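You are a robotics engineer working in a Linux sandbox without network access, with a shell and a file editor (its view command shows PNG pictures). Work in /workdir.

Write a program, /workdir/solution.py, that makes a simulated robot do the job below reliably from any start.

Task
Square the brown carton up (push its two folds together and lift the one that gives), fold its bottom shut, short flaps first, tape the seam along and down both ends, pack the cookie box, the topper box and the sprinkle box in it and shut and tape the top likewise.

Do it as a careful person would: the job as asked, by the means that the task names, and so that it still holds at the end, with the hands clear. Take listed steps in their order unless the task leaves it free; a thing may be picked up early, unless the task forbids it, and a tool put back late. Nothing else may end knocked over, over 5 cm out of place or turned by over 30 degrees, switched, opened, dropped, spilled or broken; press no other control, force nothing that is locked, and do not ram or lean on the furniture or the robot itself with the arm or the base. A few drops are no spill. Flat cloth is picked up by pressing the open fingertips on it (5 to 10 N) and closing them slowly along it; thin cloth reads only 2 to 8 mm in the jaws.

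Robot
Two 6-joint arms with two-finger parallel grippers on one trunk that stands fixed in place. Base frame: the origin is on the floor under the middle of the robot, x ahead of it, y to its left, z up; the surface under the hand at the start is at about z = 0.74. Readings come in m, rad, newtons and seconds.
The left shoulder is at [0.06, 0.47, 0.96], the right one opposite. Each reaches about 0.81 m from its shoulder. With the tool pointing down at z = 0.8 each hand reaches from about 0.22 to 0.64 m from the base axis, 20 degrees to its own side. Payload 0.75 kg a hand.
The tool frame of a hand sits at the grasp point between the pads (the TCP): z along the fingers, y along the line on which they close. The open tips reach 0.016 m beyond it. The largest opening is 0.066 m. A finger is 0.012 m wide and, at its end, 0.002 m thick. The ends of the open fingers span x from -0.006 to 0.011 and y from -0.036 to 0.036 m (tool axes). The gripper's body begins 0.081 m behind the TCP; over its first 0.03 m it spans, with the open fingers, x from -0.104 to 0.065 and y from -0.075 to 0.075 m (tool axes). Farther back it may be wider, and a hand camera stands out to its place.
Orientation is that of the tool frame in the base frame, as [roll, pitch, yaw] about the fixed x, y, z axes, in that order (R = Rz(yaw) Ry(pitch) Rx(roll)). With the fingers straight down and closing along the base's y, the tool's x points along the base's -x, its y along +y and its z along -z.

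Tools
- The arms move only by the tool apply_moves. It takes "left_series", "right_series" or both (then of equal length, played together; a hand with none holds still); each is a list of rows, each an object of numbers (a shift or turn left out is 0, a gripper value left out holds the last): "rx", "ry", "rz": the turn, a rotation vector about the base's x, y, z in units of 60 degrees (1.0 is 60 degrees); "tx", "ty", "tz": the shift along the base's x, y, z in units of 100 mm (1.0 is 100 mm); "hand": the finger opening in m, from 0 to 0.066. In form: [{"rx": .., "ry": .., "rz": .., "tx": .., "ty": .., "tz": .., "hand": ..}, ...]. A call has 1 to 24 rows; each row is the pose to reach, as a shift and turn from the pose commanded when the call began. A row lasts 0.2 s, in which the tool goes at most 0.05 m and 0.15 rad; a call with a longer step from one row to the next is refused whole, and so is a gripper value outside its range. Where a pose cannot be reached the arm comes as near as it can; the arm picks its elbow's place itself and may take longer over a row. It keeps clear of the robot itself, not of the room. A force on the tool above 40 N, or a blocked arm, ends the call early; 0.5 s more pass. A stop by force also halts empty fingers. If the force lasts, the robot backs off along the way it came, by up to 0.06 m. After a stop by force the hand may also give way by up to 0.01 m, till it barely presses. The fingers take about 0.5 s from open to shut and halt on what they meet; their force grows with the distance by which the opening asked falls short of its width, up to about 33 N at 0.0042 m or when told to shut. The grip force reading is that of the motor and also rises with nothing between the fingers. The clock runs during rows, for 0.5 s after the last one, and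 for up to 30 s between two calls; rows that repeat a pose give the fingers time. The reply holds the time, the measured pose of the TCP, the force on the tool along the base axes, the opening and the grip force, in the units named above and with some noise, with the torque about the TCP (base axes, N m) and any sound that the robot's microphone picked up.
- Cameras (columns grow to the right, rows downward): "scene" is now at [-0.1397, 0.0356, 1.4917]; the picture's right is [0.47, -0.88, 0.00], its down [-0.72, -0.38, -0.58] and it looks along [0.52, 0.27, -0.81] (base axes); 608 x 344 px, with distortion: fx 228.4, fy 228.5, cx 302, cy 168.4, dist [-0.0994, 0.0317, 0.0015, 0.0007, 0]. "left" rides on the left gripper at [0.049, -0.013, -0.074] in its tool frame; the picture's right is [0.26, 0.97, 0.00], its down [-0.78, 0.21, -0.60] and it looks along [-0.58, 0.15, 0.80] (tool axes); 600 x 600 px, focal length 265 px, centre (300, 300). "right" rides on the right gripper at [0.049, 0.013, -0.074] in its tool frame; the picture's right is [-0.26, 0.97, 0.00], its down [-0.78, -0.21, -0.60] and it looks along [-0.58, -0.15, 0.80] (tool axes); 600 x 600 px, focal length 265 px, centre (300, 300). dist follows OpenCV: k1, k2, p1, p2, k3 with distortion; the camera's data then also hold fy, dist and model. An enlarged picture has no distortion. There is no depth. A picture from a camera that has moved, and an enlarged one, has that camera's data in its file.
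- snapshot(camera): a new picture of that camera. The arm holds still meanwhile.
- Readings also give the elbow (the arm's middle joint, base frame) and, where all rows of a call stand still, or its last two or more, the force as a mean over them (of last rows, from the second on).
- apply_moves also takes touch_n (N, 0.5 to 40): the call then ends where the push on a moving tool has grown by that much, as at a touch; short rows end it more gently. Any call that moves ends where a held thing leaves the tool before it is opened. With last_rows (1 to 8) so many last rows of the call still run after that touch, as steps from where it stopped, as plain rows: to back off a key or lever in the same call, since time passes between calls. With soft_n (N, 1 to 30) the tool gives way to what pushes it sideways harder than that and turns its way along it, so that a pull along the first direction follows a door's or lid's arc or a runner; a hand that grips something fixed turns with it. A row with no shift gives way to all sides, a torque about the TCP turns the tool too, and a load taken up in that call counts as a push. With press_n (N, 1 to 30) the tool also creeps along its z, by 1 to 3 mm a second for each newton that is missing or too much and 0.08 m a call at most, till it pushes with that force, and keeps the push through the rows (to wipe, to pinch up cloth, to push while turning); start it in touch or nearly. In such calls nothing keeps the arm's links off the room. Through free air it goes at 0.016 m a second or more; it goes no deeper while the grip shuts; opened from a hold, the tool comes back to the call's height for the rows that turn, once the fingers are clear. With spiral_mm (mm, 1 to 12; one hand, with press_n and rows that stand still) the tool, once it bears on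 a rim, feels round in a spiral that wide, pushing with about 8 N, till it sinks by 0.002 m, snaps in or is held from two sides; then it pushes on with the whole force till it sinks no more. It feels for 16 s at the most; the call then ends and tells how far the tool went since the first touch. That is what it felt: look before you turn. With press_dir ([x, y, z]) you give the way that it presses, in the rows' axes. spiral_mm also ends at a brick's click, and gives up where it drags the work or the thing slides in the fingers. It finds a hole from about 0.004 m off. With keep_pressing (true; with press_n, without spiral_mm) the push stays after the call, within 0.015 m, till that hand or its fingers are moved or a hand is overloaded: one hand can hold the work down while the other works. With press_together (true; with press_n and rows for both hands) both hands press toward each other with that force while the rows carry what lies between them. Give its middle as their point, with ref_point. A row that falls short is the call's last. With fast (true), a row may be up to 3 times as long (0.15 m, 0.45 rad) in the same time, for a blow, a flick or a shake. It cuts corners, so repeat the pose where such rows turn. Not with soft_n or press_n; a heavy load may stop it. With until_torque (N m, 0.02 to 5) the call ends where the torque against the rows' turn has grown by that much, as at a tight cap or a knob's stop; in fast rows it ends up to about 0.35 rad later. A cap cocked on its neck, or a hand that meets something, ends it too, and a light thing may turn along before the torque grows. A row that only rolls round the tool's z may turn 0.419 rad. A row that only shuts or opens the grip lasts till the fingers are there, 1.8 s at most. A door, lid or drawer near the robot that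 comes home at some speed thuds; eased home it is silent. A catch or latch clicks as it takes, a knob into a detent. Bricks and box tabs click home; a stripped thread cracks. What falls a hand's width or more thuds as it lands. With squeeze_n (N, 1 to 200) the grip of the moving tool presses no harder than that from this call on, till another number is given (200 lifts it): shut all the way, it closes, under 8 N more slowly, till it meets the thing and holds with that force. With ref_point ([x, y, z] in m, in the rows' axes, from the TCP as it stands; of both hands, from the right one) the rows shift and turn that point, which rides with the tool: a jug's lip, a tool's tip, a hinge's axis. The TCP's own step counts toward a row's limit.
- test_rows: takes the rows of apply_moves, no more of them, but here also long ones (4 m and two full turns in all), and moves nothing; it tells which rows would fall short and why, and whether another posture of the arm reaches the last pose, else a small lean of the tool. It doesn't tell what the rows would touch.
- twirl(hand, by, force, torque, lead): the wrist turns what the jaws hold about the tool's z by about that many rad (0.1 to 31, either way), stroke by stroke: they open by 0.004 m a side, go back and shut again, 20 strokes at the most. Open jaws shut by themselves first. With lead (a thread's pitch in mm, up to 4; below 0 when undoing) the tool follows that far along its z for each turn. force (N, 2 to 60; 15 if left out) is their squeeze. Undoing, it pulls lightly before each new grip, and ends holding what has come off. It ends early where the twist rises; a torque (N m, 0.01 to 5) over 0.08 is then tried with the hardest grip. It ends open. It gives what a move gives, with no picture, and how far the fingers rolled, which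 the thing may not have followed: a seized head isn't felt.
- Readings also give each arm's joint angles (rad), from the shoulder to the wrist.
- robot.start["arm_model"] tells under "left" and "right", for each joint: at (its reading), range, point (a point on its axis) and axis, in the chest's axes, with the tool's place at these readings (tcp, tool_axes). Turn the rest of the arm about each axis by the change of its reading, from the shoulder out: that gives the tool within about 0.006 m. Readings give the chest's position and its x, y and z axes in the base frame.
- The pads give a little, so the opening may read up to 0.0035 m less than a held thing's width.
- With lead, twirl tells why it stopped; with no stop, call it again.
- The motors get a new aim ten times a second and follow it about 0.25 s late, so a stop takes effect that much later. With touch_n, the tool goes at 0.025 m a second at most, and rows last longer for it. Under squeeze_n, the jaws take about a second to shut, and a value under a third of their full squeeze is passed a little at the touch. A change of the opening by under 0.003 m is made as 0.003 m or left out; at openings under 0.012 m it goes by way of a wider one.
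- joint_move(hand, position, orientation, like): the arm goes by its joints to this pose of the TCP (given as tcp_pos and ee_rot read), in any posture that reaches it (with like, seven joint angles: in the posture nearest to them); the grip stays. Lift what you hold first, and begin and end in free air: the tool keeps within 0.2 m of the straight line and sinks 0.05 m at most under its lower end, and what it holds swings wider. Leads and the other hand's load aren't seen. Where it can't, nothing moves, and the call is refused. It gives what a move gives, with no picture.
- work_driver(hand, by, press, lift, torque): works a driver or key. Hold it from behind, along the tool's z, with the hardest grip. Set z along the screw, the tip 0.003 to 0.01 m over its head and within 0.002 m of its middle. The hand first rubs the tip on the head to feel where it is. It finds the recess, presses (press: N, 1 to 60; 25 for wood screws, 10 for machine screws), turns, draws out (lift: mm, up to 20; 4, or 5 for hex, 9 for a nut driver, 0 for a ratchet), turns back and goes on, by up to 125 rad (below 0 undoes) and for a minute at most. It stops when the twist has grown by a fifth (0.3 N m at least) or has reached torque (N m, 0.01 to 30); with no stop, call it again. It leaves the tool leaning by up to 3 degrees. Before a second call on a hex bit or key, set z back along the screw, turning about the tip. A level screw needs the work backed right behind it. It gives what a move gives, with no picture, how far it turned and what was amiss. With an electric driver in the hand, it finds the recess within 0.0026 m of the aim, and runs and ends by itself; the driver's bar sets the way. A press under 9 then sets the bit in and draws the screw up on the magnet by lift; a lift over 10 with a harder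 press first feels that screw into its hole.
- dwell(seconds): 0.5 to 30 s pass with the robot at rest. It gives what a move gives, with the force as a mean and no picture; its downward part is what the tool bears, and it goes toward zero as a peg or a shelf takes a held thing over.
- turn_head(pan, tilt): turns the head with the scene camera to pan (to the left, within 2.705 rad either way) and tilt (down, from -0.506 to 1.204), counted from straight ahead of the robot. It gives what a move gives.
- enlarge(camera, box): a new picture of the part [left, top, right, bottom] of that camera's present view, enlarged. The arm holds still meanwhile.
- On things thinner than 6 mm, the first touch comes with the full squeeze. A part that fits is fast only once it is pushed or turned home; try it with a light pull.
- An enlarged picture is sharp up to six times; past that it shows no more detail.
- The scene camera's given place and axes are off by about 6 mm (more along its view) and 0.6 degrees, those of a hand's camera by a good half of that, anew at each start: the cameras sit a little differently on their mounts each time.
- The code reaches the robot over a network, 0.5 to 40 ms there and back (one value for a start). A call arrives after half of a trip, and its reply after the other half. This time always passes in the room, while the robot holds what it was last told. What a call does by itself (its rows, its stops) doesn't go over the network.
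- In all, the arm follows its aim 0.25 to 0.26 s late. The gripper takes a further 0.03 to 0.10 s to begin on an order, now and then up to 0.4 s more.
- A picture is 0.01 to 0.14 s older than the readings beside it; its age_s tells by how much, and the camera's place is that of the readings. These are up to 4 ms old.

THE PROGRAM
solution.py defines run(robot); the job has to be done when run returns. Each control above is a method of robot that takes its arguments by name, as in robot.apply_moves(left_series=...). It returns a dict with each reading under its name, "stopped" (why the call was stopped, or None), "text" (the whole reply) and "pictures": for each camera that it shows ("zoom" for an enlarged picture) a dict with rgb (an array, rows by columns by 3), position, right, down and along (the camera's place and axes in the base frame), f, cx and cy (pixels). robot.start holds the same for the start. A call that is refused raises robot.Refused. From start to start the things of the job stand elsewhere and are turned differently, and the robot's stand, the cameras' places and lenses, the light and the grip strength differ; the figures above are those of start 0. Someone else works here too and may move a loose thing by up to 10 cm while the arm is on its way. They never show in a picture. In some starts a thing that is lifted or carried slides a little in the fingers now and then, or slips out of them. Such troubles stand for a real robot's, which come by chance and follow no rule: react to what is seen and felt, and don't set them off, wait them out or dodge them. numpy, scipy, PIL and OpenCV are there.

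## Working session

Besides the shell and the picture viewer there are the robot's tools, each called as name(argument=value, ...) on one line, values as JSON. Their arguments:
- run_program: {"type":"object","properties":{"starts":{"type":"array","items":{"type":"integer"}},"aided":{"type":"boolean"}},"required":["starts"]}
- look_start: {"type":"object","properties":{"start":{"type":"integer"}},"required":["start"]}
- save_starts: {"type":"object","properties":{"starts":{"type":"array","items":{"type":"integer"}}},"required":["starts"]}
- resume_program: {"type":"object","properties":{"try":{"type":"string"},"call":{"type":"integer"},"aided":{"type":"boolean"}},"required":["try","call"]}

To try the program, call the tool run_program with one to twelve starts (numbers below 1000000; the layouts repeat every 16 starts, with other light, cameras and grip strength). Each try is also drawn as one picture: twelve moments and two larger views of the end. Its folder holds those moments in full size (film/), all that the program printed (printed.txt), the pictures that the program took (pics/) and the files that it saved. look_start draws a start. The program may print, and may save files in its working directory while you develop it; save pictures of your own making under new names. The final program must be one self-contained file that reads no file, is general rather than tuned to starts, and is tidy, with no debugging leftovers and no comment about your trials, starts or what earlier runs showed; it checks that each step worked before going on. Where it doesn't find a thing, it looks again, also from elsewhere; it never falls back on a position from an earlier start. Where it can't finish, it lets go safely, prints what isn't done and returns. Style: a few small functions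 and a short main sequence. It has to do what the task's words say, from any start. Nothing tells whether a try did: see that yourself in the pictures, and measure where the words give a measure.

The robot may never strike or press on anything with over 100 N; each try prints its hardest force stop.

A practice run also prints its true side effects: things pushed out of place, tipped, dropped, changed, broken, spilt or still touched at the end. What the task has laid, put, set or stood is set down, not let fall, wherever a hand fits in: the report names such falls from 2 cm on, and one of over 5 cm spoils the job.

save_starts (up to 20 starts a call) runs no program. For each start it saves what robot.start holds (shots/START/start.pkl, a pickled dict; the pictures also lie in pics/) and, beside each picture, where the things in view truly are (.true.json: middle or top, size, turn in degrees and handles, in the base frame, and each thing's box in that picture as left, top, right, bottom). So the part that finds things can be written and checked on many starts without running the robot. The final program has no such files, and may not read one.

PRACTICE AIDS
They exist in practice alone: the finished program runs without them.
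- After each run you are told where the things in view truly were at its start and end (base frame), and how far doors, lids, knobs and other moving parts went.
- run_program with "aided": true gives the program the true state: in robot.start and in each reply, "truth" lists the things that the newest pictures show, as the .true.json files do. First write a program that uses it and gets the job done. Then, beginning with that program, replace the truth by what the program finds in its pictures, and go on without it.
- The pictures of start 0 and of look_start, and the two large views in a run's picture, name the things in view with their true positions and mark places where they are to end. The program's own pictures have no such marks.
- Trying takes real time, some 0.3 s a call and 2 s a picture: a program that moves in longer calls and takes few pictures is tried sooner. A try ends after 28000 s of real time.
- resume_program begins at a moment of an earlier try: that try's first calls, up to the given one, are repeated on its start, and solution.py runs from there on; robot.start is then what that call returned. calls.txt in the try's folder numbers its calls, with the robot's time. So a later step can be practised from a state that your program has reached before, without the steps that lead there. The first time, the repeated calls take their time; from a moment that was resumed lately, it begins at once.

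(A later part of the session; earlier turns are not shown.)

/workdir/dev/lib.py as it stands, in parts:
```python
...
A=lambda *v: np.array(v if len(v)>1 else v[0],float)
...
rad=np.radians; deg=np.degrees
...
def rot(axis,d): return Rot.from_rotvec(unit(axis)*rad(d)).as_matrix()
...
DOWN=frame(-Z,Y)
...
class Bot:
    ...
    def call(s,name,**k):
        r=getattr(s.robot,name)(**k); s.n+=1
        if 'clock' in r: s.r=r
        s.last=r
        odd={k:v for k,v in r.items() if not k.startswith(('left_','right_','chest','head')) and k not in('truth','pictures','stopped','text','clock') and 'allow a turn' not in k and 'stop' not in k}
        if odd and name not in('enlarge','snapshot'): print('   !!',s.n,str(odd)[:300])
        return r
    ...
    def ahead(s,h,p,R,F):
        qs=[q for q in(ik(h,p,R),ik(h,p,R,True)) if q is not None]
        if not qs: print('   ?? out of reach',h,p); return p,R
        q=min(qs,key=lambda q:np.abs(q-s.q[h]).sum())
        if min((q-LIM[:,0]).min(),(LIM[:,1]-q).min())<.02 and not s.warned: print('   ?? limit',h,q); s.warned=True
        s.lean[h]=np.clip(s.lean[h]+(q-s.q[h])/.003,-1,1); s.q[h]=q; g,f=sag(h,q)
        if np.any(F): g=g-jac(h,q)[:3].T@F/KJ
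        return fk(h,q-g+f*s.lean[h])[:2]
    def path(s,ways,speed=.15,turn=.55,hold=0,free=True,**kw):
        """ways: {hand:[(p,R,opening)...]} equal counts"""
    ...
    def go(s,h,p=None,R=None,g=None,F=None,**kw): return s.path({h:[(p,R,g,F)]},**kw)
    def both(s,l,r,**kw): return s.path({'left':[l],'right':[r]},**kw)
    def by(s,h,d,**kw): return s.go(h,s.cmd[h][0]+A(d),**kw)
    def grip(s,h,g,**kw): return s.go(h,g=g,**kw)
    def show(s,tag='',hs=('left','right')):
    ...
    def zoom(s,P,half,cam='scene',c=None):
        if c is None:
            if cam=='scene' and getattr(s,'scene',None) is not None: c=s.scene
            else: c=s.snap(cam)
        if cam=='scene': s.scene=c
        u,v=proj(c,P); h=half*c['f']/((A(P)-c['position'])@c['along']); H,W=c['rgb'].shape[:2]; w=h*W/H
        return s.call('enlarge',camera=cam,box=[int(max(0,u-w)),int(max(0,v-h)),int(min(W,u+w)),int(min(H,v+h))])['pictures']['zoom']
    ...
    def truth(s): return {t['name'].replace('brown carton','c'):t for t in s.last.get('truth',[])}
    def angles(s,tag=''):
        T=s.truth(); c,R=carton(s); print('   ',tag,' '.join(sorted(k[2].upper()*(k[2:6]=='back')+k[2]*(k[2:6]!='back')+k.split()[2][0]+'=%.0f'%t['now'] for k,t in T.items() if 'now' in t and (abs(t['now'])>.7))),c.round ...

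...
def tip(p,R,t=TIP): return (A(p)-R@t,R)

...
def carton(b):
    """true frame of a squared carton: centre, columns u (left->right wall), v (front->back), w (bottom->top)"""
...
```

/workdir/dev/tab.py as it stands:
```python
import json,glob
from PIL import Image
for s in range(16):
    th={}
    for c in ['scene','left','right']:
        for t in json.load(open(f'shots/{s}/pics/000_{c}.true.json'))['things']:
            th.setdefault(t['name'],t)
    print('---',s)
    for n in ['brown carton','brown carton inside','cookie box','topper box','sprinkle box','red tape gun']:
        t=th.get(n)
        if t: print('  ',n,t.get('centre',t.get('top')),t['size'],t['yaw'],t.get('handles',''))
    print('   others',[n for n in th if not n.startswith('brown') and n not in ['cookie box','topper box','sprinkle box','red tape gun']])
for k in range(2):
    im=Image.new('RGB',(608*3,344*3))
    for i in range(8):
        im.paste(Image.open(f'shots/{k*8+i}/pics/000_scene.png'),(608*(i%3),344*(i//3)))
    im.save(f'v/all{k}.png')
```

View /workdir/v/a.png

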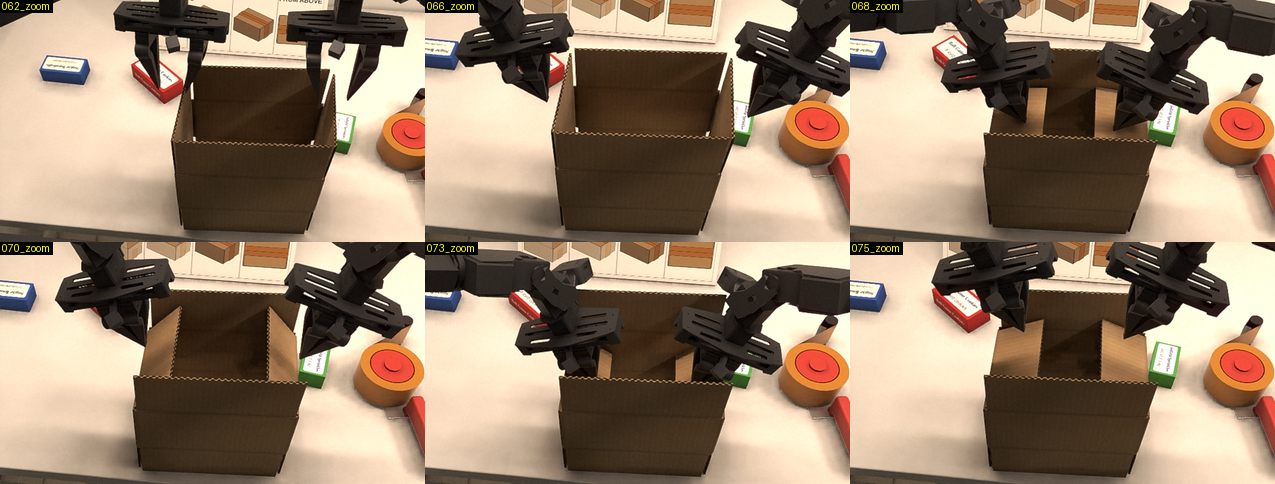

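```bash
cd /workdir
python dev/tab.py | cut -c1-200
```

```text
--- 0
   brown carton [0.351, 0.137, 0.742] [0.22, 0.096, 0.004] -71.0 
   brown carton inside [0.312, 0.124, 0.818] [0.208, 0.138] -71.0 
   cookie box [0.591, 0.167, 0.759] [0.115, 0.056, 0.038] 154.0 
   topper box [0.59, 0.387, 0.757] [0.095, 0.05, 0.034] -179.0 
   sprinkle box [0.588, -0.134, 0.758] [0.075, 0.046, 0.036] 13.0 
   red tape gun [0.468, -0.303, 0.769] [0.307, 0.125, 0.058] 20.0 [[0.386, -0.351, 0.769]]
   others []
--- 1
   brown carton [0.411, 0.215, 0.742] [0.22, 0.096, 0.004] -117.0 
   brown carton inside [0.374, 0.234, 0.818] [0.208, 0.138] -117.0 
   cookie box [0.343, 0.423, 0.759] [0.115, 0.056, 0.038] 58.0 
   topper box [0.607, 0.373, 0.757] [0.095, 0.05, 0.034] -74.0 
   sprinkle box [0.494, -0.097, 0.758] [0.075, 0.046, 0.036] 51.0 
   red tape gun [0.466, -0.264, 0.769] [0.307, 0.125, 0.058] 9.0 [[0.376, -0.296, 0.769]]
   others []
--- 2
   brown carton [0.452, 0.147, 0.742] [0.22, 0.096, 0.004] -96.0 
   brown carton inside [0.41, 0.152, 0.818] [0.208, 0.138] -96.0 
   cookie box [0.42, 0.376, 0.759] [0.115, 0.056, 0.038] -104.0 
   topper box [0.707, 0.406, 0.757] [0.095, 0.05, 0.034] 91.0 
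   sprinkle box [0.695, -0.283, 0.758] [0.075, 0.046, 0.036] 101.0 
   red tape gun [0.448, -0.285, 0.769] [0.307, 0.125, 0.058] 10.0 [[0.359, -0.318, 0.769]]
   others []
--- 3
   brown carton [0.387, 0.044, 0.742] [0.22, 0.096, 0.004] -95.0 
   brown carton inside [0.345, 0.048, 0.818] [0.208, 0.138] -95.0 
   cookie box [0.31, 0.327, 0.759] [0.115, 0.056, 0.038] -99.0 
   topper box [0.507, 0.229, 0.757] [0.095, 0.05, 0.034] 64.0 
   sprinkle box [0.57, -0.108, 0.758] [0.075, 0.046, 0.036] 128.0 
   red tape gun [0.42, -0.284, 0.769] [0.307, 0.125, 0.058] -1.0 [[0.326, -0.3, 0.769]]
   others ['carton leaflet']
--- 4
   brown carton [0.365, 0.117, 0.742] [0.22, 0.096, 0.004] -62.0 
   brown carton inside [0.328, 0.097, 0.818] [0.208, 0.138] -62.0 
   cookie box [0.338, 0.438, 0.759] [0.115, 0.056, 0.038] -24.0 
   topper box [0.596, 0.213, 0.757] [0.095, 0.05, 0.034] -17.0 
   sprinkle box [0.576, -0.162, 0.758] [0.075, 0.046, 0.036] 57.0 
   red tape gun [0.43, -0.326, 0.769] [0.307, 0.125, 0.058] 14.0 [[0.343, -0.364, 0.769]]
   others []
--- 5
   brown carton [0.426, 0.137, 0.742] [0.22, 0.096, 0.004] -83.0 
   brown carton inside [0.384, 0.132, 0.818] [0.208, 0.138] -83.0 
   cookie box [0.296, 0.398, 0.759] [0.115, 0.056, 0.038] -134.0 
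   topper box [0.541, 0.361, 0.757] [0.095, 0.05, 0.034] -118.0 
   sprinkle box [0.625, -0.099, 0.758] [0.075, 0.046, 0.036] 102.0 
   red tape gun [0.463, -0.319, 0.769] [0.307, 0.125, 0.058] 2.0 [[0.37, -0.341, 0.769]]
   others []
--- 6
   brown carton inside [0.422, 0.075, 0.818] [0.208, 0.138] -98.0 
   cookie box [0.72, 0.322, 0.759] [0.115, 0.056, 0.038] -143.0 
   topper box [0.686, 0.15, 0.757] [0.095, 0.05, 0.034] 50.0 
   sprinkle box [0.633, -0.189, 0.758] [0.075, 0.046, 0.036] 139.0 
   red tape gun [0.532, -0.335, 0.769] [0.307, 0.125, 0.058] 8.0 [[0.441, -0.365, 0.769]]
   others []
--- 7
   brown carton [0.419, 0.026, 0.742] [0.22, 0.096, 0.004] -107.0 
   brown carton inside [0.379, 0.038, 0.818] [0.208, 0.138] -107.0 
   cookie box [0.391, 0.32, 0.759] [0.115, 0.056, 0.038] -148.0 
   topper box [0.512, 0.263, 0.757] [0.095, 0.05, 0.034] 104.0 
   sprinkle box [0.634, -0.058, 0.758] [0.075, 0.046, 0.036] -57.0 
   others []
--- 8
   brown carton [0.423, 0.14, 0.742] [0.22, 0.096, 0.004] -90.0 
   brown carton inside [0.381, 0.14, 0.818] [0.208, 0.138] -90.0 
   cookie box [0.437, 0.342, 0.759] [0.115, 0.056, 0.038] 0.0 
   topper box [0.613, 0.227, 0.757] [0.095, 0.05, 0.034] -118.0 
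   sprinkle box [0.621, -0.114, 0.758] [0.075, 0.046, 0.036] -77.0 
   red tape gun [0.452, -0.321, 0.769] [0.307, 0.125, 0.058] 10.0 [[0.363, -0.354, 0.769]]
   others []
--- 9
   brown carton [0.403, 0.156, 0.742] [0.22, 0.096, 0.004] -79.0 
   brown carton inside [0.362, 0.148, 0.818] [0.208, 0.138] -79.0 
   cookie box [0.357, 0.359, 0.759] [0.115, 0.056, 0.038] -105.0 
   topper box [0.617, 0.263, 0.757] [0.095, 0.05, 0.034] 78.0 
   sprinkle box [0.537, -0.158, 0.758] [0.075, 0.046, 0.036] 6.0 
   red tape gun [0.456, -0.324, 0.769] [0.307, 0.125, 0.058] 4.0 [[0.364, -0.347, 0.769]]
   others []
--- 10
   brown carton [0.392, 0.167, 0.742] [0.22, 0.096, 0.004] 1.0 
   brown carton inside [0.392, 0.125, 0.818] [0.208, 0.138] 1.0 
   cookie box [0.548, 0.383, 0.759] [0.115, 0.056, 0.038] -126.0 
   topper box [0.391, 0.394, 0.757] [0.095, 0.05, 0.034] -60.0 
   sprinkle box [0.55, -0.141, 0.758] [0.075, 0.046, 0.036] 77.0 
   red tape gun [0.445, -0.319, 0.769] [0.307, 0.125, 0.058] 0.0 [[0.352, -0.336, 0.769]]
   others []
--- 11
   brown carton inside [0.381, 0.14, 0.818] [0.208, 0.138] -90.0 
   cookie box [0.619, 0.215, 0.759] [0.115, 0.056, 0.038] -132.0 
   topper box [0.625, 0.426, 0.757] [0.095, 0.05, 0.034] 88.0 
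   sprinkle box [0.505, -0.179, 0.758] [0.075, 0.046, 0.036] 169.0 
   red tape gun [0.452, -0.321, 0.769] [0.307, 0.125, 0.058] 10.0 [[0.363, -0.354, 0.769]]
   others []
--- 12
   brown carton inside [0.441, 0.164, 0.818] [0.208, 0.138] -118.0 
   cookie box [0.378, 0.411, 0.759] [0.115, 0.056, 0.038] -59.0 
   topper box [0.621, 0.363, 0.757] [0.095, 0.05, 0.034] -39.0 
   sprinkle box [0.548, -0.12, 0.758] [0.075, 0.046, 0.036] 45.0 
   red tape gun [0.438, -0.314, 0.769] [0.307, 0.125, 0.058] 18.0 [[0.355, -0.36, 0.769]]
   others []
--- 13
   brown carton [0.324, 0.243, 0.742] [0.22, 0.096, 0.004] -80.0 
   brown carton inside [0.282, 0.236, 0.818] [0.208, 0.138] -80.0 
   cookie box [0.449, 0.414, 0.759] [0.115, 0.056, 0.038] 170.0 
   topper box [0.596, 0.278, 0.757] [0.095, 0.05, 0.034] 12.0 
   sprinkle box [0.572, -0.066, 0.758] [0.075, 0.046, 0.036] -8.0 
   red tape gun [0.412, -0.208, 0.769] [0.307, 0.125, 0.058] 0.0 [[0.319, -0.225, 0.769]]
   others []
--- 14
   brown carton [0.388, 0.118, 0.742] [0.22, 0.096, 0.004] -49.0 
   brown carton inside [0.356, 0.091, 0.818] [0.208, 0.138] -49.0 
   cookie box [0.324, 0.354, 0.759] [0.115, 0.056, 0.038] 106.0 
   topper box [0.671, 0.388, 0.757] [0.095, 0.05, 0.034] -119.0 
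   sprinkle box [0.681, -0.229, 0.758] [0.075, 0.046, 0.036] 101.0 
   red tape gun [0.396, -0.309, 0.769] [0.307, 0.125, 0.058] 25.0 [[0.319, -0.364, 0.769]]
   others []
--- 15
   brown carton [0.444, 0.106, 0.742] [0.22, 0.096, 0.004] -83.0 
   brown carton inside [0.402, 0.101, 0.818] [0.208, 0.138] -83.0 
   cookie box [0.398, 0.349, 0.759] [0.115, 0.056, 0.038] 34.0 
   topper box [0.6, 0.415, 0.757] [0.095, 0.05, 0.034] 54.0 
   sprinkle box [0.659, -0.224, 0.758] [0.075, 0.046, 0.036] 99.0 
   others []
```

```bash
cd /workdir; cat > solution.py <<'E'
import sys; sys.path.insert(0,'/workdir/dev')
from lib import *
HS=(('left',1),('right',-1))
def run(robot):
    b=Bot(robot,'/workdir/runs/023_start11/st/59.pkl'); b.n=60
    C=A(.38,.0,.9)
    def look(tag): b.show(tag); b.zoom(C,.19); b.angles()
    def two(W,**k): return b.path({'left':[w[0] for w in W],'right':[w[1] for w in W]},**k)
    c,R=carton(b); a0=deg(np.arctan2(R[1,0],R[0,0]))-180   # yaw of long axis; pinched flap on its right
    def pin(c,a,up=0,g=None):
        Q=rot(Z,a); return (c+Q@A(0,-.0765,.106+up),Q@DOWN,g)
    b.go('left',A(.33,.28,1.05),DOWN)
    b.path({'right':[pin(c,a0,.06,.04),pin(c,a0)]}); look('at')
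    b.path({'right':[pin(c,a0,g=0)]},free=False,hold=1)
    e=A(.41,0,.864); a1=-12
    b.path({'right':[pin(c+(e-c)*k,a0+(a1-a0)*k,.001) for k in np.linspace(0,1,5)[1:]]},free=False); look('yawed')
    b.path({'right':[pin(e,a1,0,.04)]},free=False,hold=1); b.by('right',(0,0,.05)); look('free')
    c,R=carton(b); Q=rot(Z,deg(np.arctan2(R[1,0],R[0,0])))
    def arc(a,rho=.042,off=.004,up=0,g=None):
        s_,c_=np.sin(rad(a)),np.cos(rad(a))
        return [tip(c+Q@A(0,s*(.0765-rho*s_+off*c_),.048+rho*c_+off*s_+up),Q@rot(X,-s*35)@DOWN)+(g,) for h,s in HS]
    two([arc(0,.11,.025,g=0),arc(0,.06,off=.02)]); look('ready')
    two([arc(a,.06) for a in(0,15,30)],free=False,speed=.05); look('30')
    two([arc(45,.055),arc(60,.05),arc(75,.045),arc(90)],free=False,speed=.05); look('90')
    two([arc(105,.04),arc(120,.035)],free=False,speed=.05); look('120')
    two([arc(90,up=.01),arc(50,up=.06)],free=False); look('free')
E
```

```text
(no output)
```

resume_program(try="023_start11", call=60, aided=true)

```text
start 11: the program ran to its end; ended at 71 s after 20 calls; force stops 0; side effects: none; picture: runs/024_start11/film.png
truly, at the start (base frame, m): cookie box middle [0.619, 0.215, 0.759], turned -132.0 degrees; brown carton inside top [0.381, 0.14, 0.818], turned -90.0 degrees; topper box middle [0.625, 0.426, 0.757], turned 88.0 degrees; sprinkle box middle [0.505, -0.179, 0.758], turned 169.0 degrees; brown carton back bottom flap middle [0.337, -0.01, 0.751], turned to 0.0 degrees (shut 90.0, open 0.0); brown carton back wall middle [0.423, -0.01, 0.751], turned to 178.0 degrees (shut 90.0, open 0.0); brown carton front bottom flap middle [0.337, 0.14, 0.742], turned to 0.0 degrees (shut 90.0, open 0.0); brown carton left bottom flap middle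 [0.341, 0.175, 0.748], turned to 0.0 degrees (shut 90.0, open 0.0); brown carton back top flap middle [0.509, -0.01, 0.751], turned to 0.0 degrees (shut 90.0, open 0.0); brown carton left wall middle [0.423, 0.175, 0.748], turned to 2.0 degrees (shut 90.0, open 0.0); brown carton front top flap middle [0.509, 0.14, 0.742], turned to 0.0 degrees (shut 90.0, open 0.0); brown carton left top flap middle [0.505, 0.175, 0.748], turned to 0.0 degrees (shut 90.0, open 0.0); red tape gun middle [0.452, -0.321, 0.769], turned 10.0 degrees
truly, at the end (base frame, m): brown carton middle [0.381, -0.08, 0.864], turned -13.0 degrees; cookie box middle [0.619, 0.215, 0.759], turned -132.0 degrees; brown carton inside top [0.398, -0.005, 0.906], turned -13.0 degrees; topper box middle [0.625, 0.426, 0.757], turned 88.0 degrees; sprinkle box middle [0.505, -0.179, 0.758], turned 169.0 degrees; brown carton front bottom flap middle [0.381, -0.079, 0.95], turned to 1.0 degrees (shut 90.0, open 0.0); brown carton right bottom flap middle [0.476, -0.022, 0.924], turned to 65.7 degrees (shut 90.0, open 0.0); brown carton left bottom flap middle [0.326, 0.011, 0.924], turned to 65.6 degrees (shut 90.0, open 0.0); brown carton back bottom flap middle [0.422, 0.07, 0.95], turned to -1.4 degrees (shut 90.0, open 0.0); brown carton right wall middle [0.51, -0.031, 0.864], turned to 87.6 degrees (shut 90.0, open 0.0); brown carton left wall middle [0.292, 0.02, 0.864], turned to 87.6 degrees (shut 90.0, open 0.0); brown carton back wall middle [0.421, 0.069, 0.864], turned to 92.4 degrees (shut 90.0, open 0.0); brown carton front top flap middle [0.381, -0.079, 0.778], turned to 0.2 degrees (shut 90.0, open 0.0); brown carton right top flap middle [0.51, -0.031, 0.782], turned to 0.0 degrees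 (shut 90.0, open 0.0); brown carton left top flap middle [0.292, 0.02, 0.782], turned to 0.0 degrees (shut 90.0, open 0.0); brown carton back top flap middle [0.421, 0.068, 0.778], turned to 1.1 degrees (shut 90.0, open 0.0)
truly, parts that move: brown carton back bottom flap turns from 90 (shut) to 0 (open) degrees: 0 at the start, -1.5 to 0 on the way, -1.4 at the end; brown carton back wall turns from 90 (shut) to 0 (open) degrees: 178 at the start, 92.2 to 178 on the way, 92.4 at the end; brown carton front bottom flap turns from 90 (shut) to 0 (open) degrees: 0 at the start, -1.5 to 1.6 on the way, 1 at the end; brown carton left bottom flap turns from 90 (shut) to 0 (open) degrees: 0 at the start, -0.2 to 126.8 on the way, 65.6 at the end; brown carton back top flap turns from 90 (shut) to 0 (open) degrees: 0 at the start, -0.8 to 1.1 on the way, 1.1 at the end; brown carton left wall turns from 90 (shut) to 0 (open) degrees: 2 at the start, 2 to 87.8 on the way, 87.6 at the end; brown carton front top flap turns from 90 (shut) to 0 (open) degrees: 0 at the start, 0 to 2.9 on the way, 0.2 at the end; brown carton left top flap turns from 90 (shut) to 0 (open) degrees: 0 at the start, 0 to 0 on the way, 0 at the end
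each right [0.4057 0.0049 0.9547]
   ?? out of reach right [0.4063 0.008  0.9514]
   ?? out of reach right [0.4069 0.0112 0.9481]
   ?? out of reach right [0.4075 0.0143 0.9448]
   ?? out of reach right [0.408  0.0174 0.9415]
   !! 77 {'right hand out of reach, approached as far as the arm can': 'row 1 (row 1: the arm is stretched; short by 0.003 m and 0.052 rad)'}
[77 t=70 rt=48] 120 | l p=[0.348 0.187 1.066] e=[0 0 0] r=[0 0 0] F=[-3  3 -1] w=0.0 | r p=[ 0.395 -0.054  1.016] e=[0 0 0] r=[0 0 0] F=[-1  1  1] w=0.0
     Bb=-1 Bt=1 Bw=92 fb=1 lb=66 lw=88 rb=66 rw=88 [ 0.401 -0.005  0.864] yaw 166 w [ 0.  0. -1.]
   ?? out of reach left [0.3771 0.0271 0.9796]
   ?? out of reach left [0.3788 0.0177 0.9745]
   ?? out of reach left [0.3806 0.0084 0.9695]
   ?? out of reach left [ 0.3823 -0.001   0.9644]
   ?? out of reach left [ 0.384  -0.0104  0.9593]
   ?? out of reach left [ 0.3857 -0.0198  0.9543]
   ?? out of reach left [ 0.3874 -0.0292  0.9492]
   ?? out of reach right [ 0.3954 -0.05    1.013 ]
   ?? out of reach right [ 0.396  -0.0464  1.0099]
   ?? out of reach right [ 0.3967 -0.0427  1.0069]
   ?? out of reach right [ 0.3974 -0.0391  1.0038]
   ?? out of reach right [ 0.3981 -0.0355  1.0007]
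   ?? out of reach right [ 0.3987 -0.0319  0.9976]
   ?? out of reach right [ 0.3994 -0.0282  0.9945]
   ?? out of reach right [ 0.4001 -0.0246  0.9915]
   ?? out of reach right [ 0.4008 -0.021   0.9884]
   ?? out of reach right [ 0.4014 -0.0174  0.9853]
   ?? out of reach right [ 0.4021 -0.0138  0.9822]
   ?? out of reach right [ 0.4028 -0.0101  0.9791]
   ?? out of reach right [ 0.4034 -0.0065  0.9761]
   ?? out of reach right [ 0.4041 -0.0029  0.973 ]
   ?? out of reach right [0.4048 0.0007 0.9699]
   ?? out of reach right [0.4055 0.0044 0.9668]
   ?? out of reach right [0.4061 0.008  0.9637]
   ?? out of reach right [0.4068 0.0116 0.9607]
   ?? out of reach right [0.4075 0.0152 0.9576]
   ?? out of reach right [0.4081 0.0188 0.9545]
   ?? out of reach right [0.4088 0.0225 0.9514]
   ?? out of reach right [0.4095 0.0261 0.9483]
   ?? out of reach right [0.4102 0.0297 0.9453]
   !! 79 {'right hand out of reach, approached as far as the arm can': 'row 1 (row 1: the arm is stretched; short by 0.004 m and 0.087 rad)'}
[79 t=71 rt=52] free | l p=[0.352 0.172 1.071] e=[0 0 0] r=[0 0 0] F=[-2  4 -2] w=0.0 | r p=[ 0.394 -0.054  1.012] e=[0 0 0] r=[0 0 0] F=[-1 -2 -1] w=0.0
     Bb=-1 Bt=1 Bw=92 fb=1 lb=66 lw=88 rb=66 rw=88 [ 0.401 -0.005  0.864] yaw 166 w [ 0.  0. -1.]
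```

```bash
cd /workdir; N=8 dev/m 4 0.62 zoom
```

```text
(no output)
```

View /workdir/v/a.png

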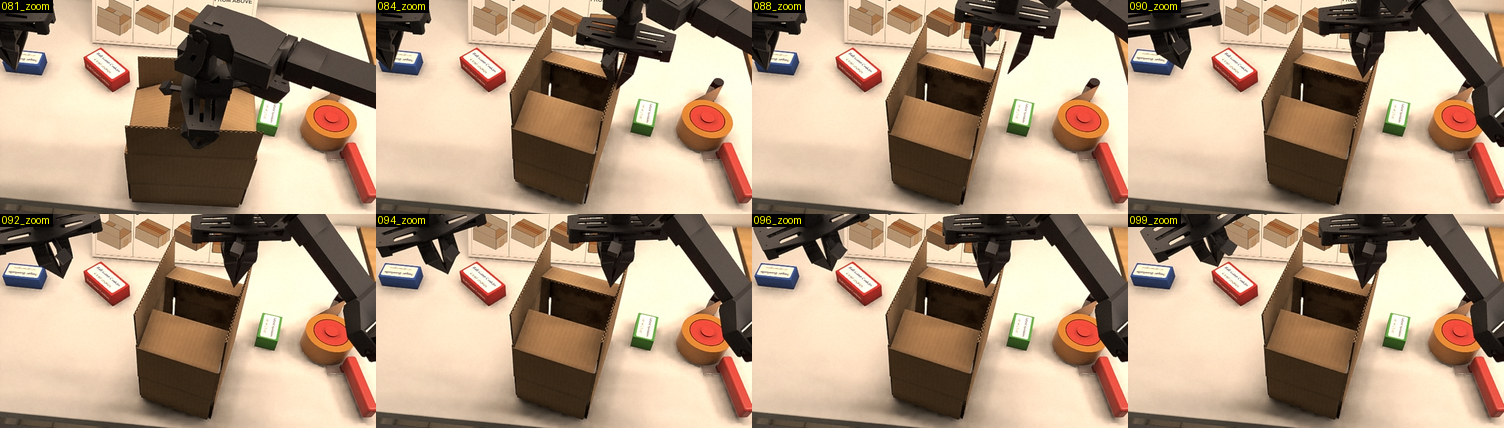

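```bash
cd /workdir; grep -v '??' runs/024_start11/printed.txt | head -8 | cut -c1-220; ls runs/024_start11/st
python - <<'E'
s=open('dev/lib.py').read()
s=s.replace("if not qs: print('   ?? out of reach',h,p); return p,R","if not qs:\n            if not s.warned: print('   ?? out of reach',h,p)\n            s.warned=True; return p,R")
s+='''
def standing(b,near=0):
    """centre and yaw (deg, within 90 of near) of the standing carton"""
    c,R=carton(b); a=deg(np.arctan2(R[1,0],R[0,0])); return c,(a-near+90)%180-90+near
HS=(('left',1),('right',-1))
def resume(robot,run,n):
    import glob
    b=Bot(robot,glob.glob(f'/workdir/runs/{run:03d}_*')[0]+f'/st/{n}.pkl'); return b
'''
s=s.replace("    def by(s,h,d","    def two(s,W,**k): return s.path({'left':[w[0] for w in W],'right':[w[1] for w in W]},**k)\n    def by(s,h,d")
open('dev/lib.py','w').write(s)
E
```

```text
[62 t=59 rt=12] at | l p=[0.329 0.281 1.048] e=[-1  1 -2] r=[0 0 0] F=[ 2 -2  0] w=0.0 | r p=[ 0.274 -0.008  0.971] e=[ 2 -1  1] r=[0 0 0] F=[4 8 2] w=40.0
     Bb=-2 Bw=93 fb=-1 ft=1 lb=66 lw=87 rb=66 rw=87 [ 0.348 -0.005  0.864] yaw 92 w [ 0.  0. -1.]
[66 t=64 rt=27] yawed | l p=[0.329 0.282 1.048] e=[-1  2 -2] r=[0 0 0] F=[ 3 -2  1] w=0.0 | r p=[ 0.394 -0.074  0.974] e=[0 0 3] r=[0 0 0] F=[-6 -7  0] w=2.3
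     Bb=-1 Bt=1 Bw=92 fb=2 lb=66 lw=88 rb=66 rw=88 [ 0.404 -0.005  0.868] yaw 166 w [-0.04  0.01 -1.  ]
[69 t=66 rt=33] free | l p=[0.329 0.282 1.048] e=[-1  2 -2] r=[0 0 0] F=[ 3 -2  0] w=0.0 | r p=[ 0.394 -0.075  1.019] e=[ 0  0 -1] r=[0 0 0] F=[-5 -6 -2] w=40.3
     Bb=-1 Bt=1 Bw=92 fb=1 lb=66 lw=88 rb=66 rw=88 [ 0.401 -0.005  0.864] yaw 166 w [ 0.  0. -1.]
   !! 71 {'right hand out of reach, approached as far as the arm can': 'row 4 (row 4: the arm is stretched; short by 0.008 m and 0.087 rad)'}
[71 t=67 rt=37] ready | l p=[0.336 0.224 1.049] e=[0 0 0] r=[0 0 0] F=[-2  3 -2] w=0.0 | r p=[ 0.397 -0.054  1.02 ] e=[0 0 0] r=[0 0 0] F=[-3 -4 -1] w=0.0
62.pkl
66.pkl
69.pkl
71.pkl
73.pkl
75.pkl
77.pkl
79.pkl
```

```bash
cd /workdir; cat > solution.py <<'E'
import sys; sys.path.insert(0,'/workdir/dev')
from lib import *
def run(robot):
    b=resume(robot,24,69); b.n=70; two=b.two
    C=A(.40,.0,.9)
    def look(tag): b.show(tag); b.zoom(C,.19); b.angles()
    c,a=standing(b); Q=rot(Z,a)
    def arc(a,rho=.042,off=.004,up=0,g=None):
        s_,c_=np.sin(rad(a)),np.cos(rad(a))
        return [tip(c+Q@A(0,s*(.0765-rho*s_+off*c_),.048+rho*c_+off*s_+up),Q@rot(X,-s*35)@DOWN)+(g,) for h,s in HS]
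    two([arc(0,.11,.025,g=0),arc(0,.06,off=.02)]); look('ready')
    two([arc(a,.06) for a in(0,15,30)],free=False,speed=.05); look('30')
    two([arc(45,.055),arc(60,.05),arc(75,.045),arc(90)],free=False,speed=.05); look('90')
    two([arc(105,.04),arc(120,.035)],free=False,speed=.05); look('120')
    two([arc(90,up=.01),arc(50,up=.06)],free=False); look('free')
E
```

```text
(no output)
```

resume_program(try="024_start11", call=70, aided=true)

```text
start 11: the program ran to its end; ended at 76 s after 11 calls; force stops 2, the hardest at 49 N; side effects: order carton back bottom is still touched; order carton front bottom is still touched; picture: runs/025_start11/film.png
truly, at the start (base frame, m): cookie box middle [0.619, 0.215, 0.759], turned -132.0 degrees; brown carton inside top [0.381, 0.14, 0.818], turned -90.0 degrees; topper box middle [0.625, 0.426, 0.757], turned 88.0 degrees; sprinkle box middle [0.505, -0.179, 0.758], turned 169.0 degrees; brown carton back bottom flap middle [0.337, -0.01, 0.751], turned to 0.0 degrees (shut 90.0, open 0.0); brown carton back wall middle [0.423, -0.01, 0.751], turned to 178.0 degrees (shut 90.0, open 0.0); brown carton front bottom flap middle [0.337, 0.14, 0.742], turned to 0.0 degrees (shut 90.0, open 0.0); brown carton left bottom flap middle [0.341, 0.175, 0.748], turned to 0.0 degrees (shut 90.0, open 0.0); brown carton back top flap middle [0.509, -0.01, 0.751], turned to 0.0 degrees (shut 90.0, open 0.0); brown carton left wall middle [0.423, 0.175, 0.748], turned to 2.0 degrees (shut 90.0, open 0.0); brown carton front top flap middle [0.509, 0.14, 0.742], turned to 0.0 degrees (shut 90.0, open 0.0); brown carton left top flap middle [0.505, 0.175, 0.748], turned to 0.0 degrees (shut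 90.0, open 0.0); red tape gun middle [0.452, -0.321, 0.769], turned 10.0 degrees
truly, at the end (base frame, m): brown carton middle [0.4, -0.081, 0.922], turned -16.0 degrees; cookie box middle [0.619, 0.215, 0.759], turned -132.0 degrees; brown carton inside top [0.424, -0.003, 0.953], turned -16.0 degrees; topper box middle [0.625, 0.426, 0.757], turned 88.0 degrees; sprinkle box middle [0.505, -0.179, 0.758], turned 169.0 degrees; brown carton front bottom flap middle [0.408, -0.067, 1.007], turned to 6.5 degrees (shut 90.0, open 0.0); brown carton back bottom flap middle [0.446, 0.072, 0.987], turned to 6.5 degrees (shut 90.0, open 0.0); brown carton back wall middle [0.441, 0.066, 0.901], turned to 90.1 degrees (shut 90.0, open 0.0); brown carton right bottom flap middle [0.499, -0.021, 0.968], turned to 66.0 degrees (shut 90.0, open 0.0); brown carton left bottom flap middle [0.351, 0.02, 0.974], turned to 65.7 degrees (shut 90.0, open 0.0); brown carton right wall middle [0.528, -0.038, 0.907], turned to 89.9 degrees (shut 90.0, open 0.0); brown carton left wall middle [0.313, 0.022, 0.916], turned to 89.9 degrees (shut 90.0, open 0.0); brown carton front top flap middle [0.394, -0.092, 0.837], turned to 0.2 degrees (shut 90.0, open 0.0); brown carton back top flap middle [0.434, 0.054, 0.816], turned to 1.1 degrees (shut 90.0, open 0.0); brown carton right top flap middle [0.522, -0.048, 0.826], turned to 0.0 degrees (shut 90.0, open 0.0); brown carton left top flap middle [0.307, 0.012, 0.834], turned to 0.0 degrees (shut 90.0, open 0.0)
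truly, parts that move: brown carton back bottom flap turns from 90 (shut) to 0 (open) degrees: 0 at the start, -1.5 to 6.6 on the way, 6.5 at the end; brown carton back wall turns from 90 (shut) to 0 (open) degrees: 178 at the start, 90.1 to 178 on the way, 90.1 at the end; brown carton front bottom flap turns from 90 (shut) to 0 (open) degrees: 0 at the start, -1.4 to 6.6 on the way, 6.5 at the end; brown carton left bottom flap turns from 90 (shut) to 0 (open) degrees: 0 at the start, 0 to 65.9 on the way, 65.7 at the end; brown carton back top flap turns from 90 (shut) to 0 (open) degrees: 0 at the start, -0.1 to 6.4 on the way, 1.1 at the end; brown carton left wall turns from 90 (shut) to 0 (open) degrees: 2 at the start, 2 to 89.9 on the way, 89.9 at the end; brown carton front top flap turns from 90 (shut) to 0 (open) degrees: 0 at the start, -4.3 to 1.2 on the way, 0.2 at the end; brown carton left top flap turns from 90 (shut) to 0 (open) degrees: 0 at the start, 0 to 0 on the way, 0 at the end
[71 t=68 rt=3] ready | l p=[0.428 0.098 0.984] e=[ 2  1 -1] r=[0 0 0] F=[1 0 2] w=0.0 | r p=[ 0.377 -0.109  0.984] e=[ 1 -1 -2] r=[0 0 0] F=[1 0 2] w=0.0
     Bb=-1 Bt=1 Bw=92 fb=1 lb=66 lw=88 rb=66 rw=88 [ 0.401 -0.005  0.864] yaw 166 w [ 0.  0. -1.]
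[74 t=70 rt=9] 30 | l p=[0.444 0.078 0.986] e=[29 27  7] r=[ 1 -1  3] F=[-4 19  6] w=0.0 | r p=[ 0.399 -0.074  0.988] e=[ 12 -12   9] r=[ 0 -1 -1] F=[ -9 -19   6] w=0.0
     Bb=7 Bt=2 Bw=90 fb=7 lb=66 lw=90 rb=66 rw=90 [0.419 0.001 0.864] yaw 162 w [-0. -0. -1.]
STOP stopped in row 6 (left hand): the force on the tool passed its limit at 49 N (the readings are from after the stop); the commanded pose is now the mea
[76 t=72 rt=14] 90 | l p=[0.462 0.088 0.986] e=[0 0 0] r=[0 0 0] F=[-2  2  1] w=0.0 | r p=[ 0.409 -0.067  0.988] e=[0 0 0] r=[0 0 0] F=[-2 -4  3] w=0.0
     Bb=5 Bt=6 Bw=90 fb=6 ft=-4 lb=66 lw=90 rb=66 rw=90 [0.433 0.008 0.864] yaw 159 w [-0. -0. -1.]
STOP stopped in row 9 (left hand): the force on the tool passed its limit at 44 N (the readings are from after the stop); the commanded pose is now the mea
[78 t=74 rt=22] 120 | l p=[0.467 0.092 0.986] e=[0 0 0] r=[0 0 0] F=[-2  2  2] w=0.0 | r p=[ 0.412 -0.067  0.974] e=[0 0 0] r=[0 0 0] F=[-1 -1 -3] w=0.0
     Bb=6 Bt=3 Bw=90 fb=5 ft=-1 lb=66 lw=90 rb=66 rw=90 [0.437 0.009 0.867] yaw 158 w [-0.02 -0.04 -1.  ]
[80 t=76 rt=30] free | l p=[0.449 0.084 1.024] e=[35 35  8] r=[ 1 -2  5] F=[ 5 13 -5] w=0.0 | r p=[ 0.407 -0.071  1.041] e=[ 19 -11  26] r=[ 1 -2 -2] F=[ -2 -12  -2] w=0.0
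     Bb=6 Bt=1 Bw=90 fb=6 lb=66 lw=90 rb=66 rw=90 [ 0.421 -0.008  0.912] yaw 164 w [-0.07 -0.12 -0.99]
```

```bash
cd /workdir; N=5 dev/m 3 0.7 zoom
```

```text
(no output)
```

View /workdir/v/a.png

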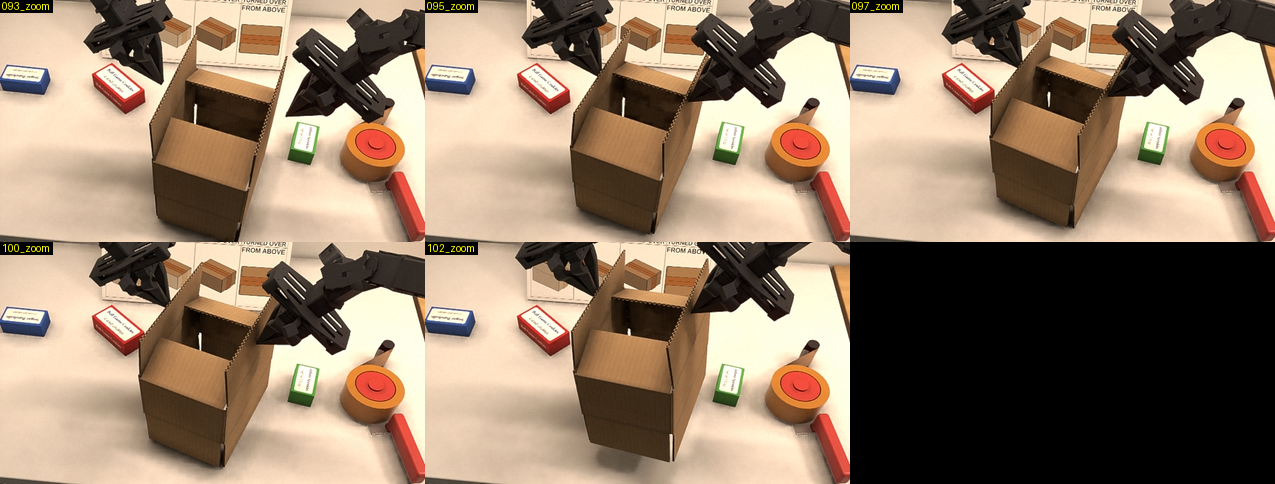

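```bash
cd /workdir
cat > solution.py <<'E'
import sys; sys.path.insert(0,'/workdir/dev')
from lib import *
def run(robot):
    b=resume(robot,23,59); b.n=60; two=b.two
    C=A(.36,.0,.9)
    def look(tag,z=False):
        b.show(tag)
        if z: b.zoom(C,.17)
        b.angles()
    c,a=standing(b,90); Q=rot(Z,a-90)
    def arc(a,rho=.052,off=.004,up=0,g=None,t=22):
        s_,c_=np.sin(rad(a)),np.cos(rad(a))
        return [tip(c+Q@A(0,s*(.1115-rho*s_+off*c_),.0445+rho*c_+off*s_+up),Q@rot(X,-s*t)@DOWN)+(g,) for h,s in HS]
    two([arc(a) for a in(70,90,105,120,130)],free=False,speed=.08); b.angles('130'); b.call('dwell',seconds=8); b.angles('held')
    two([arc(90,up=.01),arc(60,up=.02)],free=False); b.angles('free'); b.call('dwell',seconds=3); b.angles('free 3s')
    two([arc(90,.045,t=15),arc(110,.04,t=10),arc(130,.035,t=5),arc(150,.032,t=0)],free=False,speed=.05); look('150',1)
    two([arc(170,.03,t=-3)],free=False,speed=.05); look('170',1)
    two([arc(120,.035,t=5),arc(90,up=.01),arc(60,up=.02)],free=False); look('free',1)
E
```

```text
(no output)
```

resume_program(try="023_start11", call=60, aided=true)

```text
start 11: the program ran to its end; ended at 74 s after 11 calls; force stops 0; side effects: none; picture: runs/026_start11/film.png
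truly, at the start (base frame, m): cookie box middle [0.619, 0.215, 0.759], turned -132.0 degrees; brown carton inside top [0.381, 0.14, 0.818], turned -90.0 degrees; topper box middle [0.625, 0.426, 0.757], turned 88.0 degrees; sprinkle box middle [0.505, -0.179, 0.758], turned 169.0 degrees; brown carton back bottom flap middle [0.337, -0.01, 0.751], turned to 0.0 degrees (shut 90.0, open 0.0); brown carton back wall middle [0.423, -0.01, 0.751], turned to 178.0 degrees (shut 90.0, open 0.0); brown carton front bottom flap middle [0.337, 0.14, 0.742], turned to 0.0 degrees (shut 90.0, open 0.0); brown carton left bottom flap middle [0.341, 0.175, 0.748], turned to 0.0 degrees (shut 90.0, open 0.0); brown carton back top flap middle [0.509, -0.01, 0.751], turned to 0.0 degrees (shut 90.0, open 0.0); brown carton left wall middle [0.423, 0.175, 0.748], turned to 2.0 degrees (shut 90.0, open 0.0); brown carton front top flap middle [0.509, 0.14, 0.742], turned to 0.0 degrees (shut 90.0, open 0.0); brown carton left top flap middle [0.505, 0.175, 0.748], turned to 0.0 degrees (shut 90.0, open 0.0); red tape gun middle [0.452, -0.321, 0.769], turned 10.0 degrees
truly, at the end (base frame, m): brown carton middle [0.27, -0.006, 0.864], turned -88.0 degrees; cookie box middle [0.619, 0.215, 0.759], turned -132.0 degrees; brown carton inside top [0.347, -0.004, 0.906], turned -88.0 degrees; topper box middle [0.625, 0.426, 0.757], turned 88.0 degrees; sprinkle box middle [0.505, -0.179, 0.758], turned 169.0 degrees; brown carton left bottom flap middle [0.343, 0.067, 0.907], turned to 92.1 degrees (shut 90.0, open 0.0); brown carton right bottom flap middle [0.351, -0.081, 0.905], turned to 95.1 degrees (shut 90.0, open 0.0); brown carton back bottom flap middle [0.425,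 -0.008, 0.95], turned to -1.4 degrees (shut 90.0, open 0.0); brown carton front bottom flap middle [0.269, -0.007, 0.95], turned to -1.4 degrees (shut 90.0, open 0.0); brown carton right wall middle [0.351, -0.119, 0.864], turned to 87.4 degrees (shut 90.0, open 0.0); brown carton left wall middle [0.343, 0.105, 0.864], turned to 87.4 degrees (shut 90.0, open 0.0); brown carton back wall middle [0.424, -0.008, 0.864], turned to 92.6 degrees (shut 90.0, open 0.0); brown carton right top flap middle [0.351, -0.119, 0.782], turned to 0.0 degrees (shut 90.0, open 0.0); brown carton left top flap middle [0.343, 0.105, 0.782], turned to 0.0 degrees (shut 90.0, open 0.0); brown carton back top flap middle [0.423, -0.008, 0.778], turned to 0.7 degrees (shut 90.0, open 0.0); brown carton front top flap middle [0.271, -0.006, 0.778], turned to 0.9 degrees (shut 90.0, open 0.0)
truly, parts that move: brown carton back bottom flap turns from 90 (shut) to 0 (open) degrees: 0 at the start, -1.5 to 0 on the way, -1.4 at the end; brown carton back wall turns from 90 (shut) to 0 (open) degrees: 178 at the start, 92.5 to 178 on the way, 92.6 at the end; brown carton front bottom flap turns from 90 (shut) to 0 (open) degrees: 0 at the start, -1.4 to 0 on the way, -1.4 at the end; brown carton left bottom flap turns from 90 (shut) to 0 (open) degrees: 0 at the start, 0 to 151.5 on the way, 92.1 at the end; brown carton back top flap turns from 90 (shut) to 0 (open) degrees: 0 at the start, -0.1 to 0.7 on the way, 0.7 at the end; brown carton left wall turns from 90 (shut) to 0 (open) degrees: 2 at the start, 2 to 87.5 on the way, 87.4 at the end; brown carton front top flap turns from 90 (shut) to 0 (open) degrees: 0 at the start, 0 to 2.5 on the way, 0.9 at the end; brown carton left top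 flap turns from 90 (shut) to 0 (open) degrees: 0 at the start, 0 to 0 on the way, 0 at the end
    130 Bb=-2 Bw=92 fb=-1 ft=1 lb=126 lw=88 rb=128 rw=88 [ 0.348 -0.005  0.864] yaw 92 w [ 0.  0. -1.]
    held Bb=-1 Bw=92 fb=-1 ft=1 lb=128 lw=88 rb=131 rw=88 [ 0.348 -0.005  0.864] yaw 92 w [ 0.  0. -1.]
    free Bb=-1 Bw=92 fb=-1 ft=1 lb=76 lw=88 rb=78 rw=88 [ 0.349 -0.006  0.864] yaw 92 w [ 0.  0. -1.]
    free 3s Bb=-1 Bw=92 fb=-1 ft=1 lb=76 lw=88 rb=78 rw=88 [ 0.349 -0.006  0.864] yaw 92 w [ 0.  0. -1.]
[65 t=72 rt=34] 150 | l p=[0.342 0.078 0.903] e=[-3 -9  4] r=[-1 -1  0] F=[-1  0  1] w=0.0 | r p=[ 0.348 -0.088  0.903] e=[-3  9  4] r=[ 2 -1  0] F=[-3 -1  1] w=0.0
     Bb=-1 Bw=94 fb=-1 ft=2 lb=134 lw=86 rb=138 rw=86 [ 0.346 -0.007  0.864] yaw 91 w [ 0.  0. -1.]
[68 t=72 rt=39] 170 | l p=[0.341 0.087 0.899] e=[ -4 -10   4] r=[-1  0 -1] F=[-1 -2  1] w=0.0 | r p=[ 0.347 -0.096  0.898] e=[-4 10  3] r=[1 0 0] F=[-2  3  0] w=0.0
     Bb=-1 Bw=94 fb=-1 ft=2 lb=152 lw=86 rb=156 rw=86 [ 0.345 -0.007  0.864] yaw 91 w [ 0.  0. -1.]
[70 t=74 rt=44] free | l p=[0.347 0.067 0.974] e=[ 1 -3  2] r=[ 0 -1  0] F=[ 1  0 -3] w=0.0 | r p=[ 0.351 -0.077  0.975] e=[0 2 2] r=[ 0 -1  0] F=[ 0  1 -3] w=0.0
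     Bb=-1 Bw=93 fb=-1 ft=1 lb=92 lw=87 rb=95 rw=87 [ 0.347 -0.007  0.864] yaw 91 w [ 0.  0. -1.]
```

```bash
cd /workdir; N=3 dev/m 3 0.8 zoom
```

```text
(no output)
```

View /workdir/v/a.png

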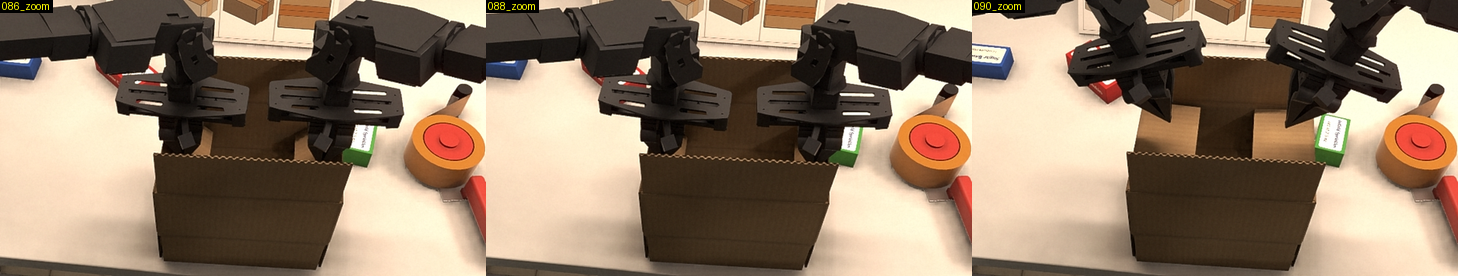

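```bash
cd /workdir
cat > solution.py <<'E'
import sys; sys.path.insert(0,'/workdir/dev')
from lib import *
def run(robot):
    b=resume(robot,23,59); b.n=60; two=b.two
    c,a=standing(b,90); Q=rot(Z,a-90)
    def arc(a,rho=.052,off=.004,up=0,g=None,t=22):
        s_,c_=np.sin(rad(a)),np.cos(rad(a))
        return [tip(c+Q@A(0,s*(.1115-rho*s_+off*c_),.0445+rho*c_+off*s_+up),Q@rot(X,-s*t)@DOWN)+(g,) for h,s in HS]
    def ang(): T=b.truth(); return [T['c %s bottom flap'%k]['now'] for k in('left','right')]
    def down(): two([arc(a) for a in(70,90,110,130)],free=False)
    def up(): two([arc(110),arc(90,up=.005),arc(70,up=.01)],free=False)
    for i in range(3):
        down(); m=ang(); up(); print('quick',m,ang())
    for T in(10,30,30):
        down(); b.call('dwell',seconds=T); m=ang(); up(); print(T,m,ang()); b.show('')
E
```

```text
(no output)
```

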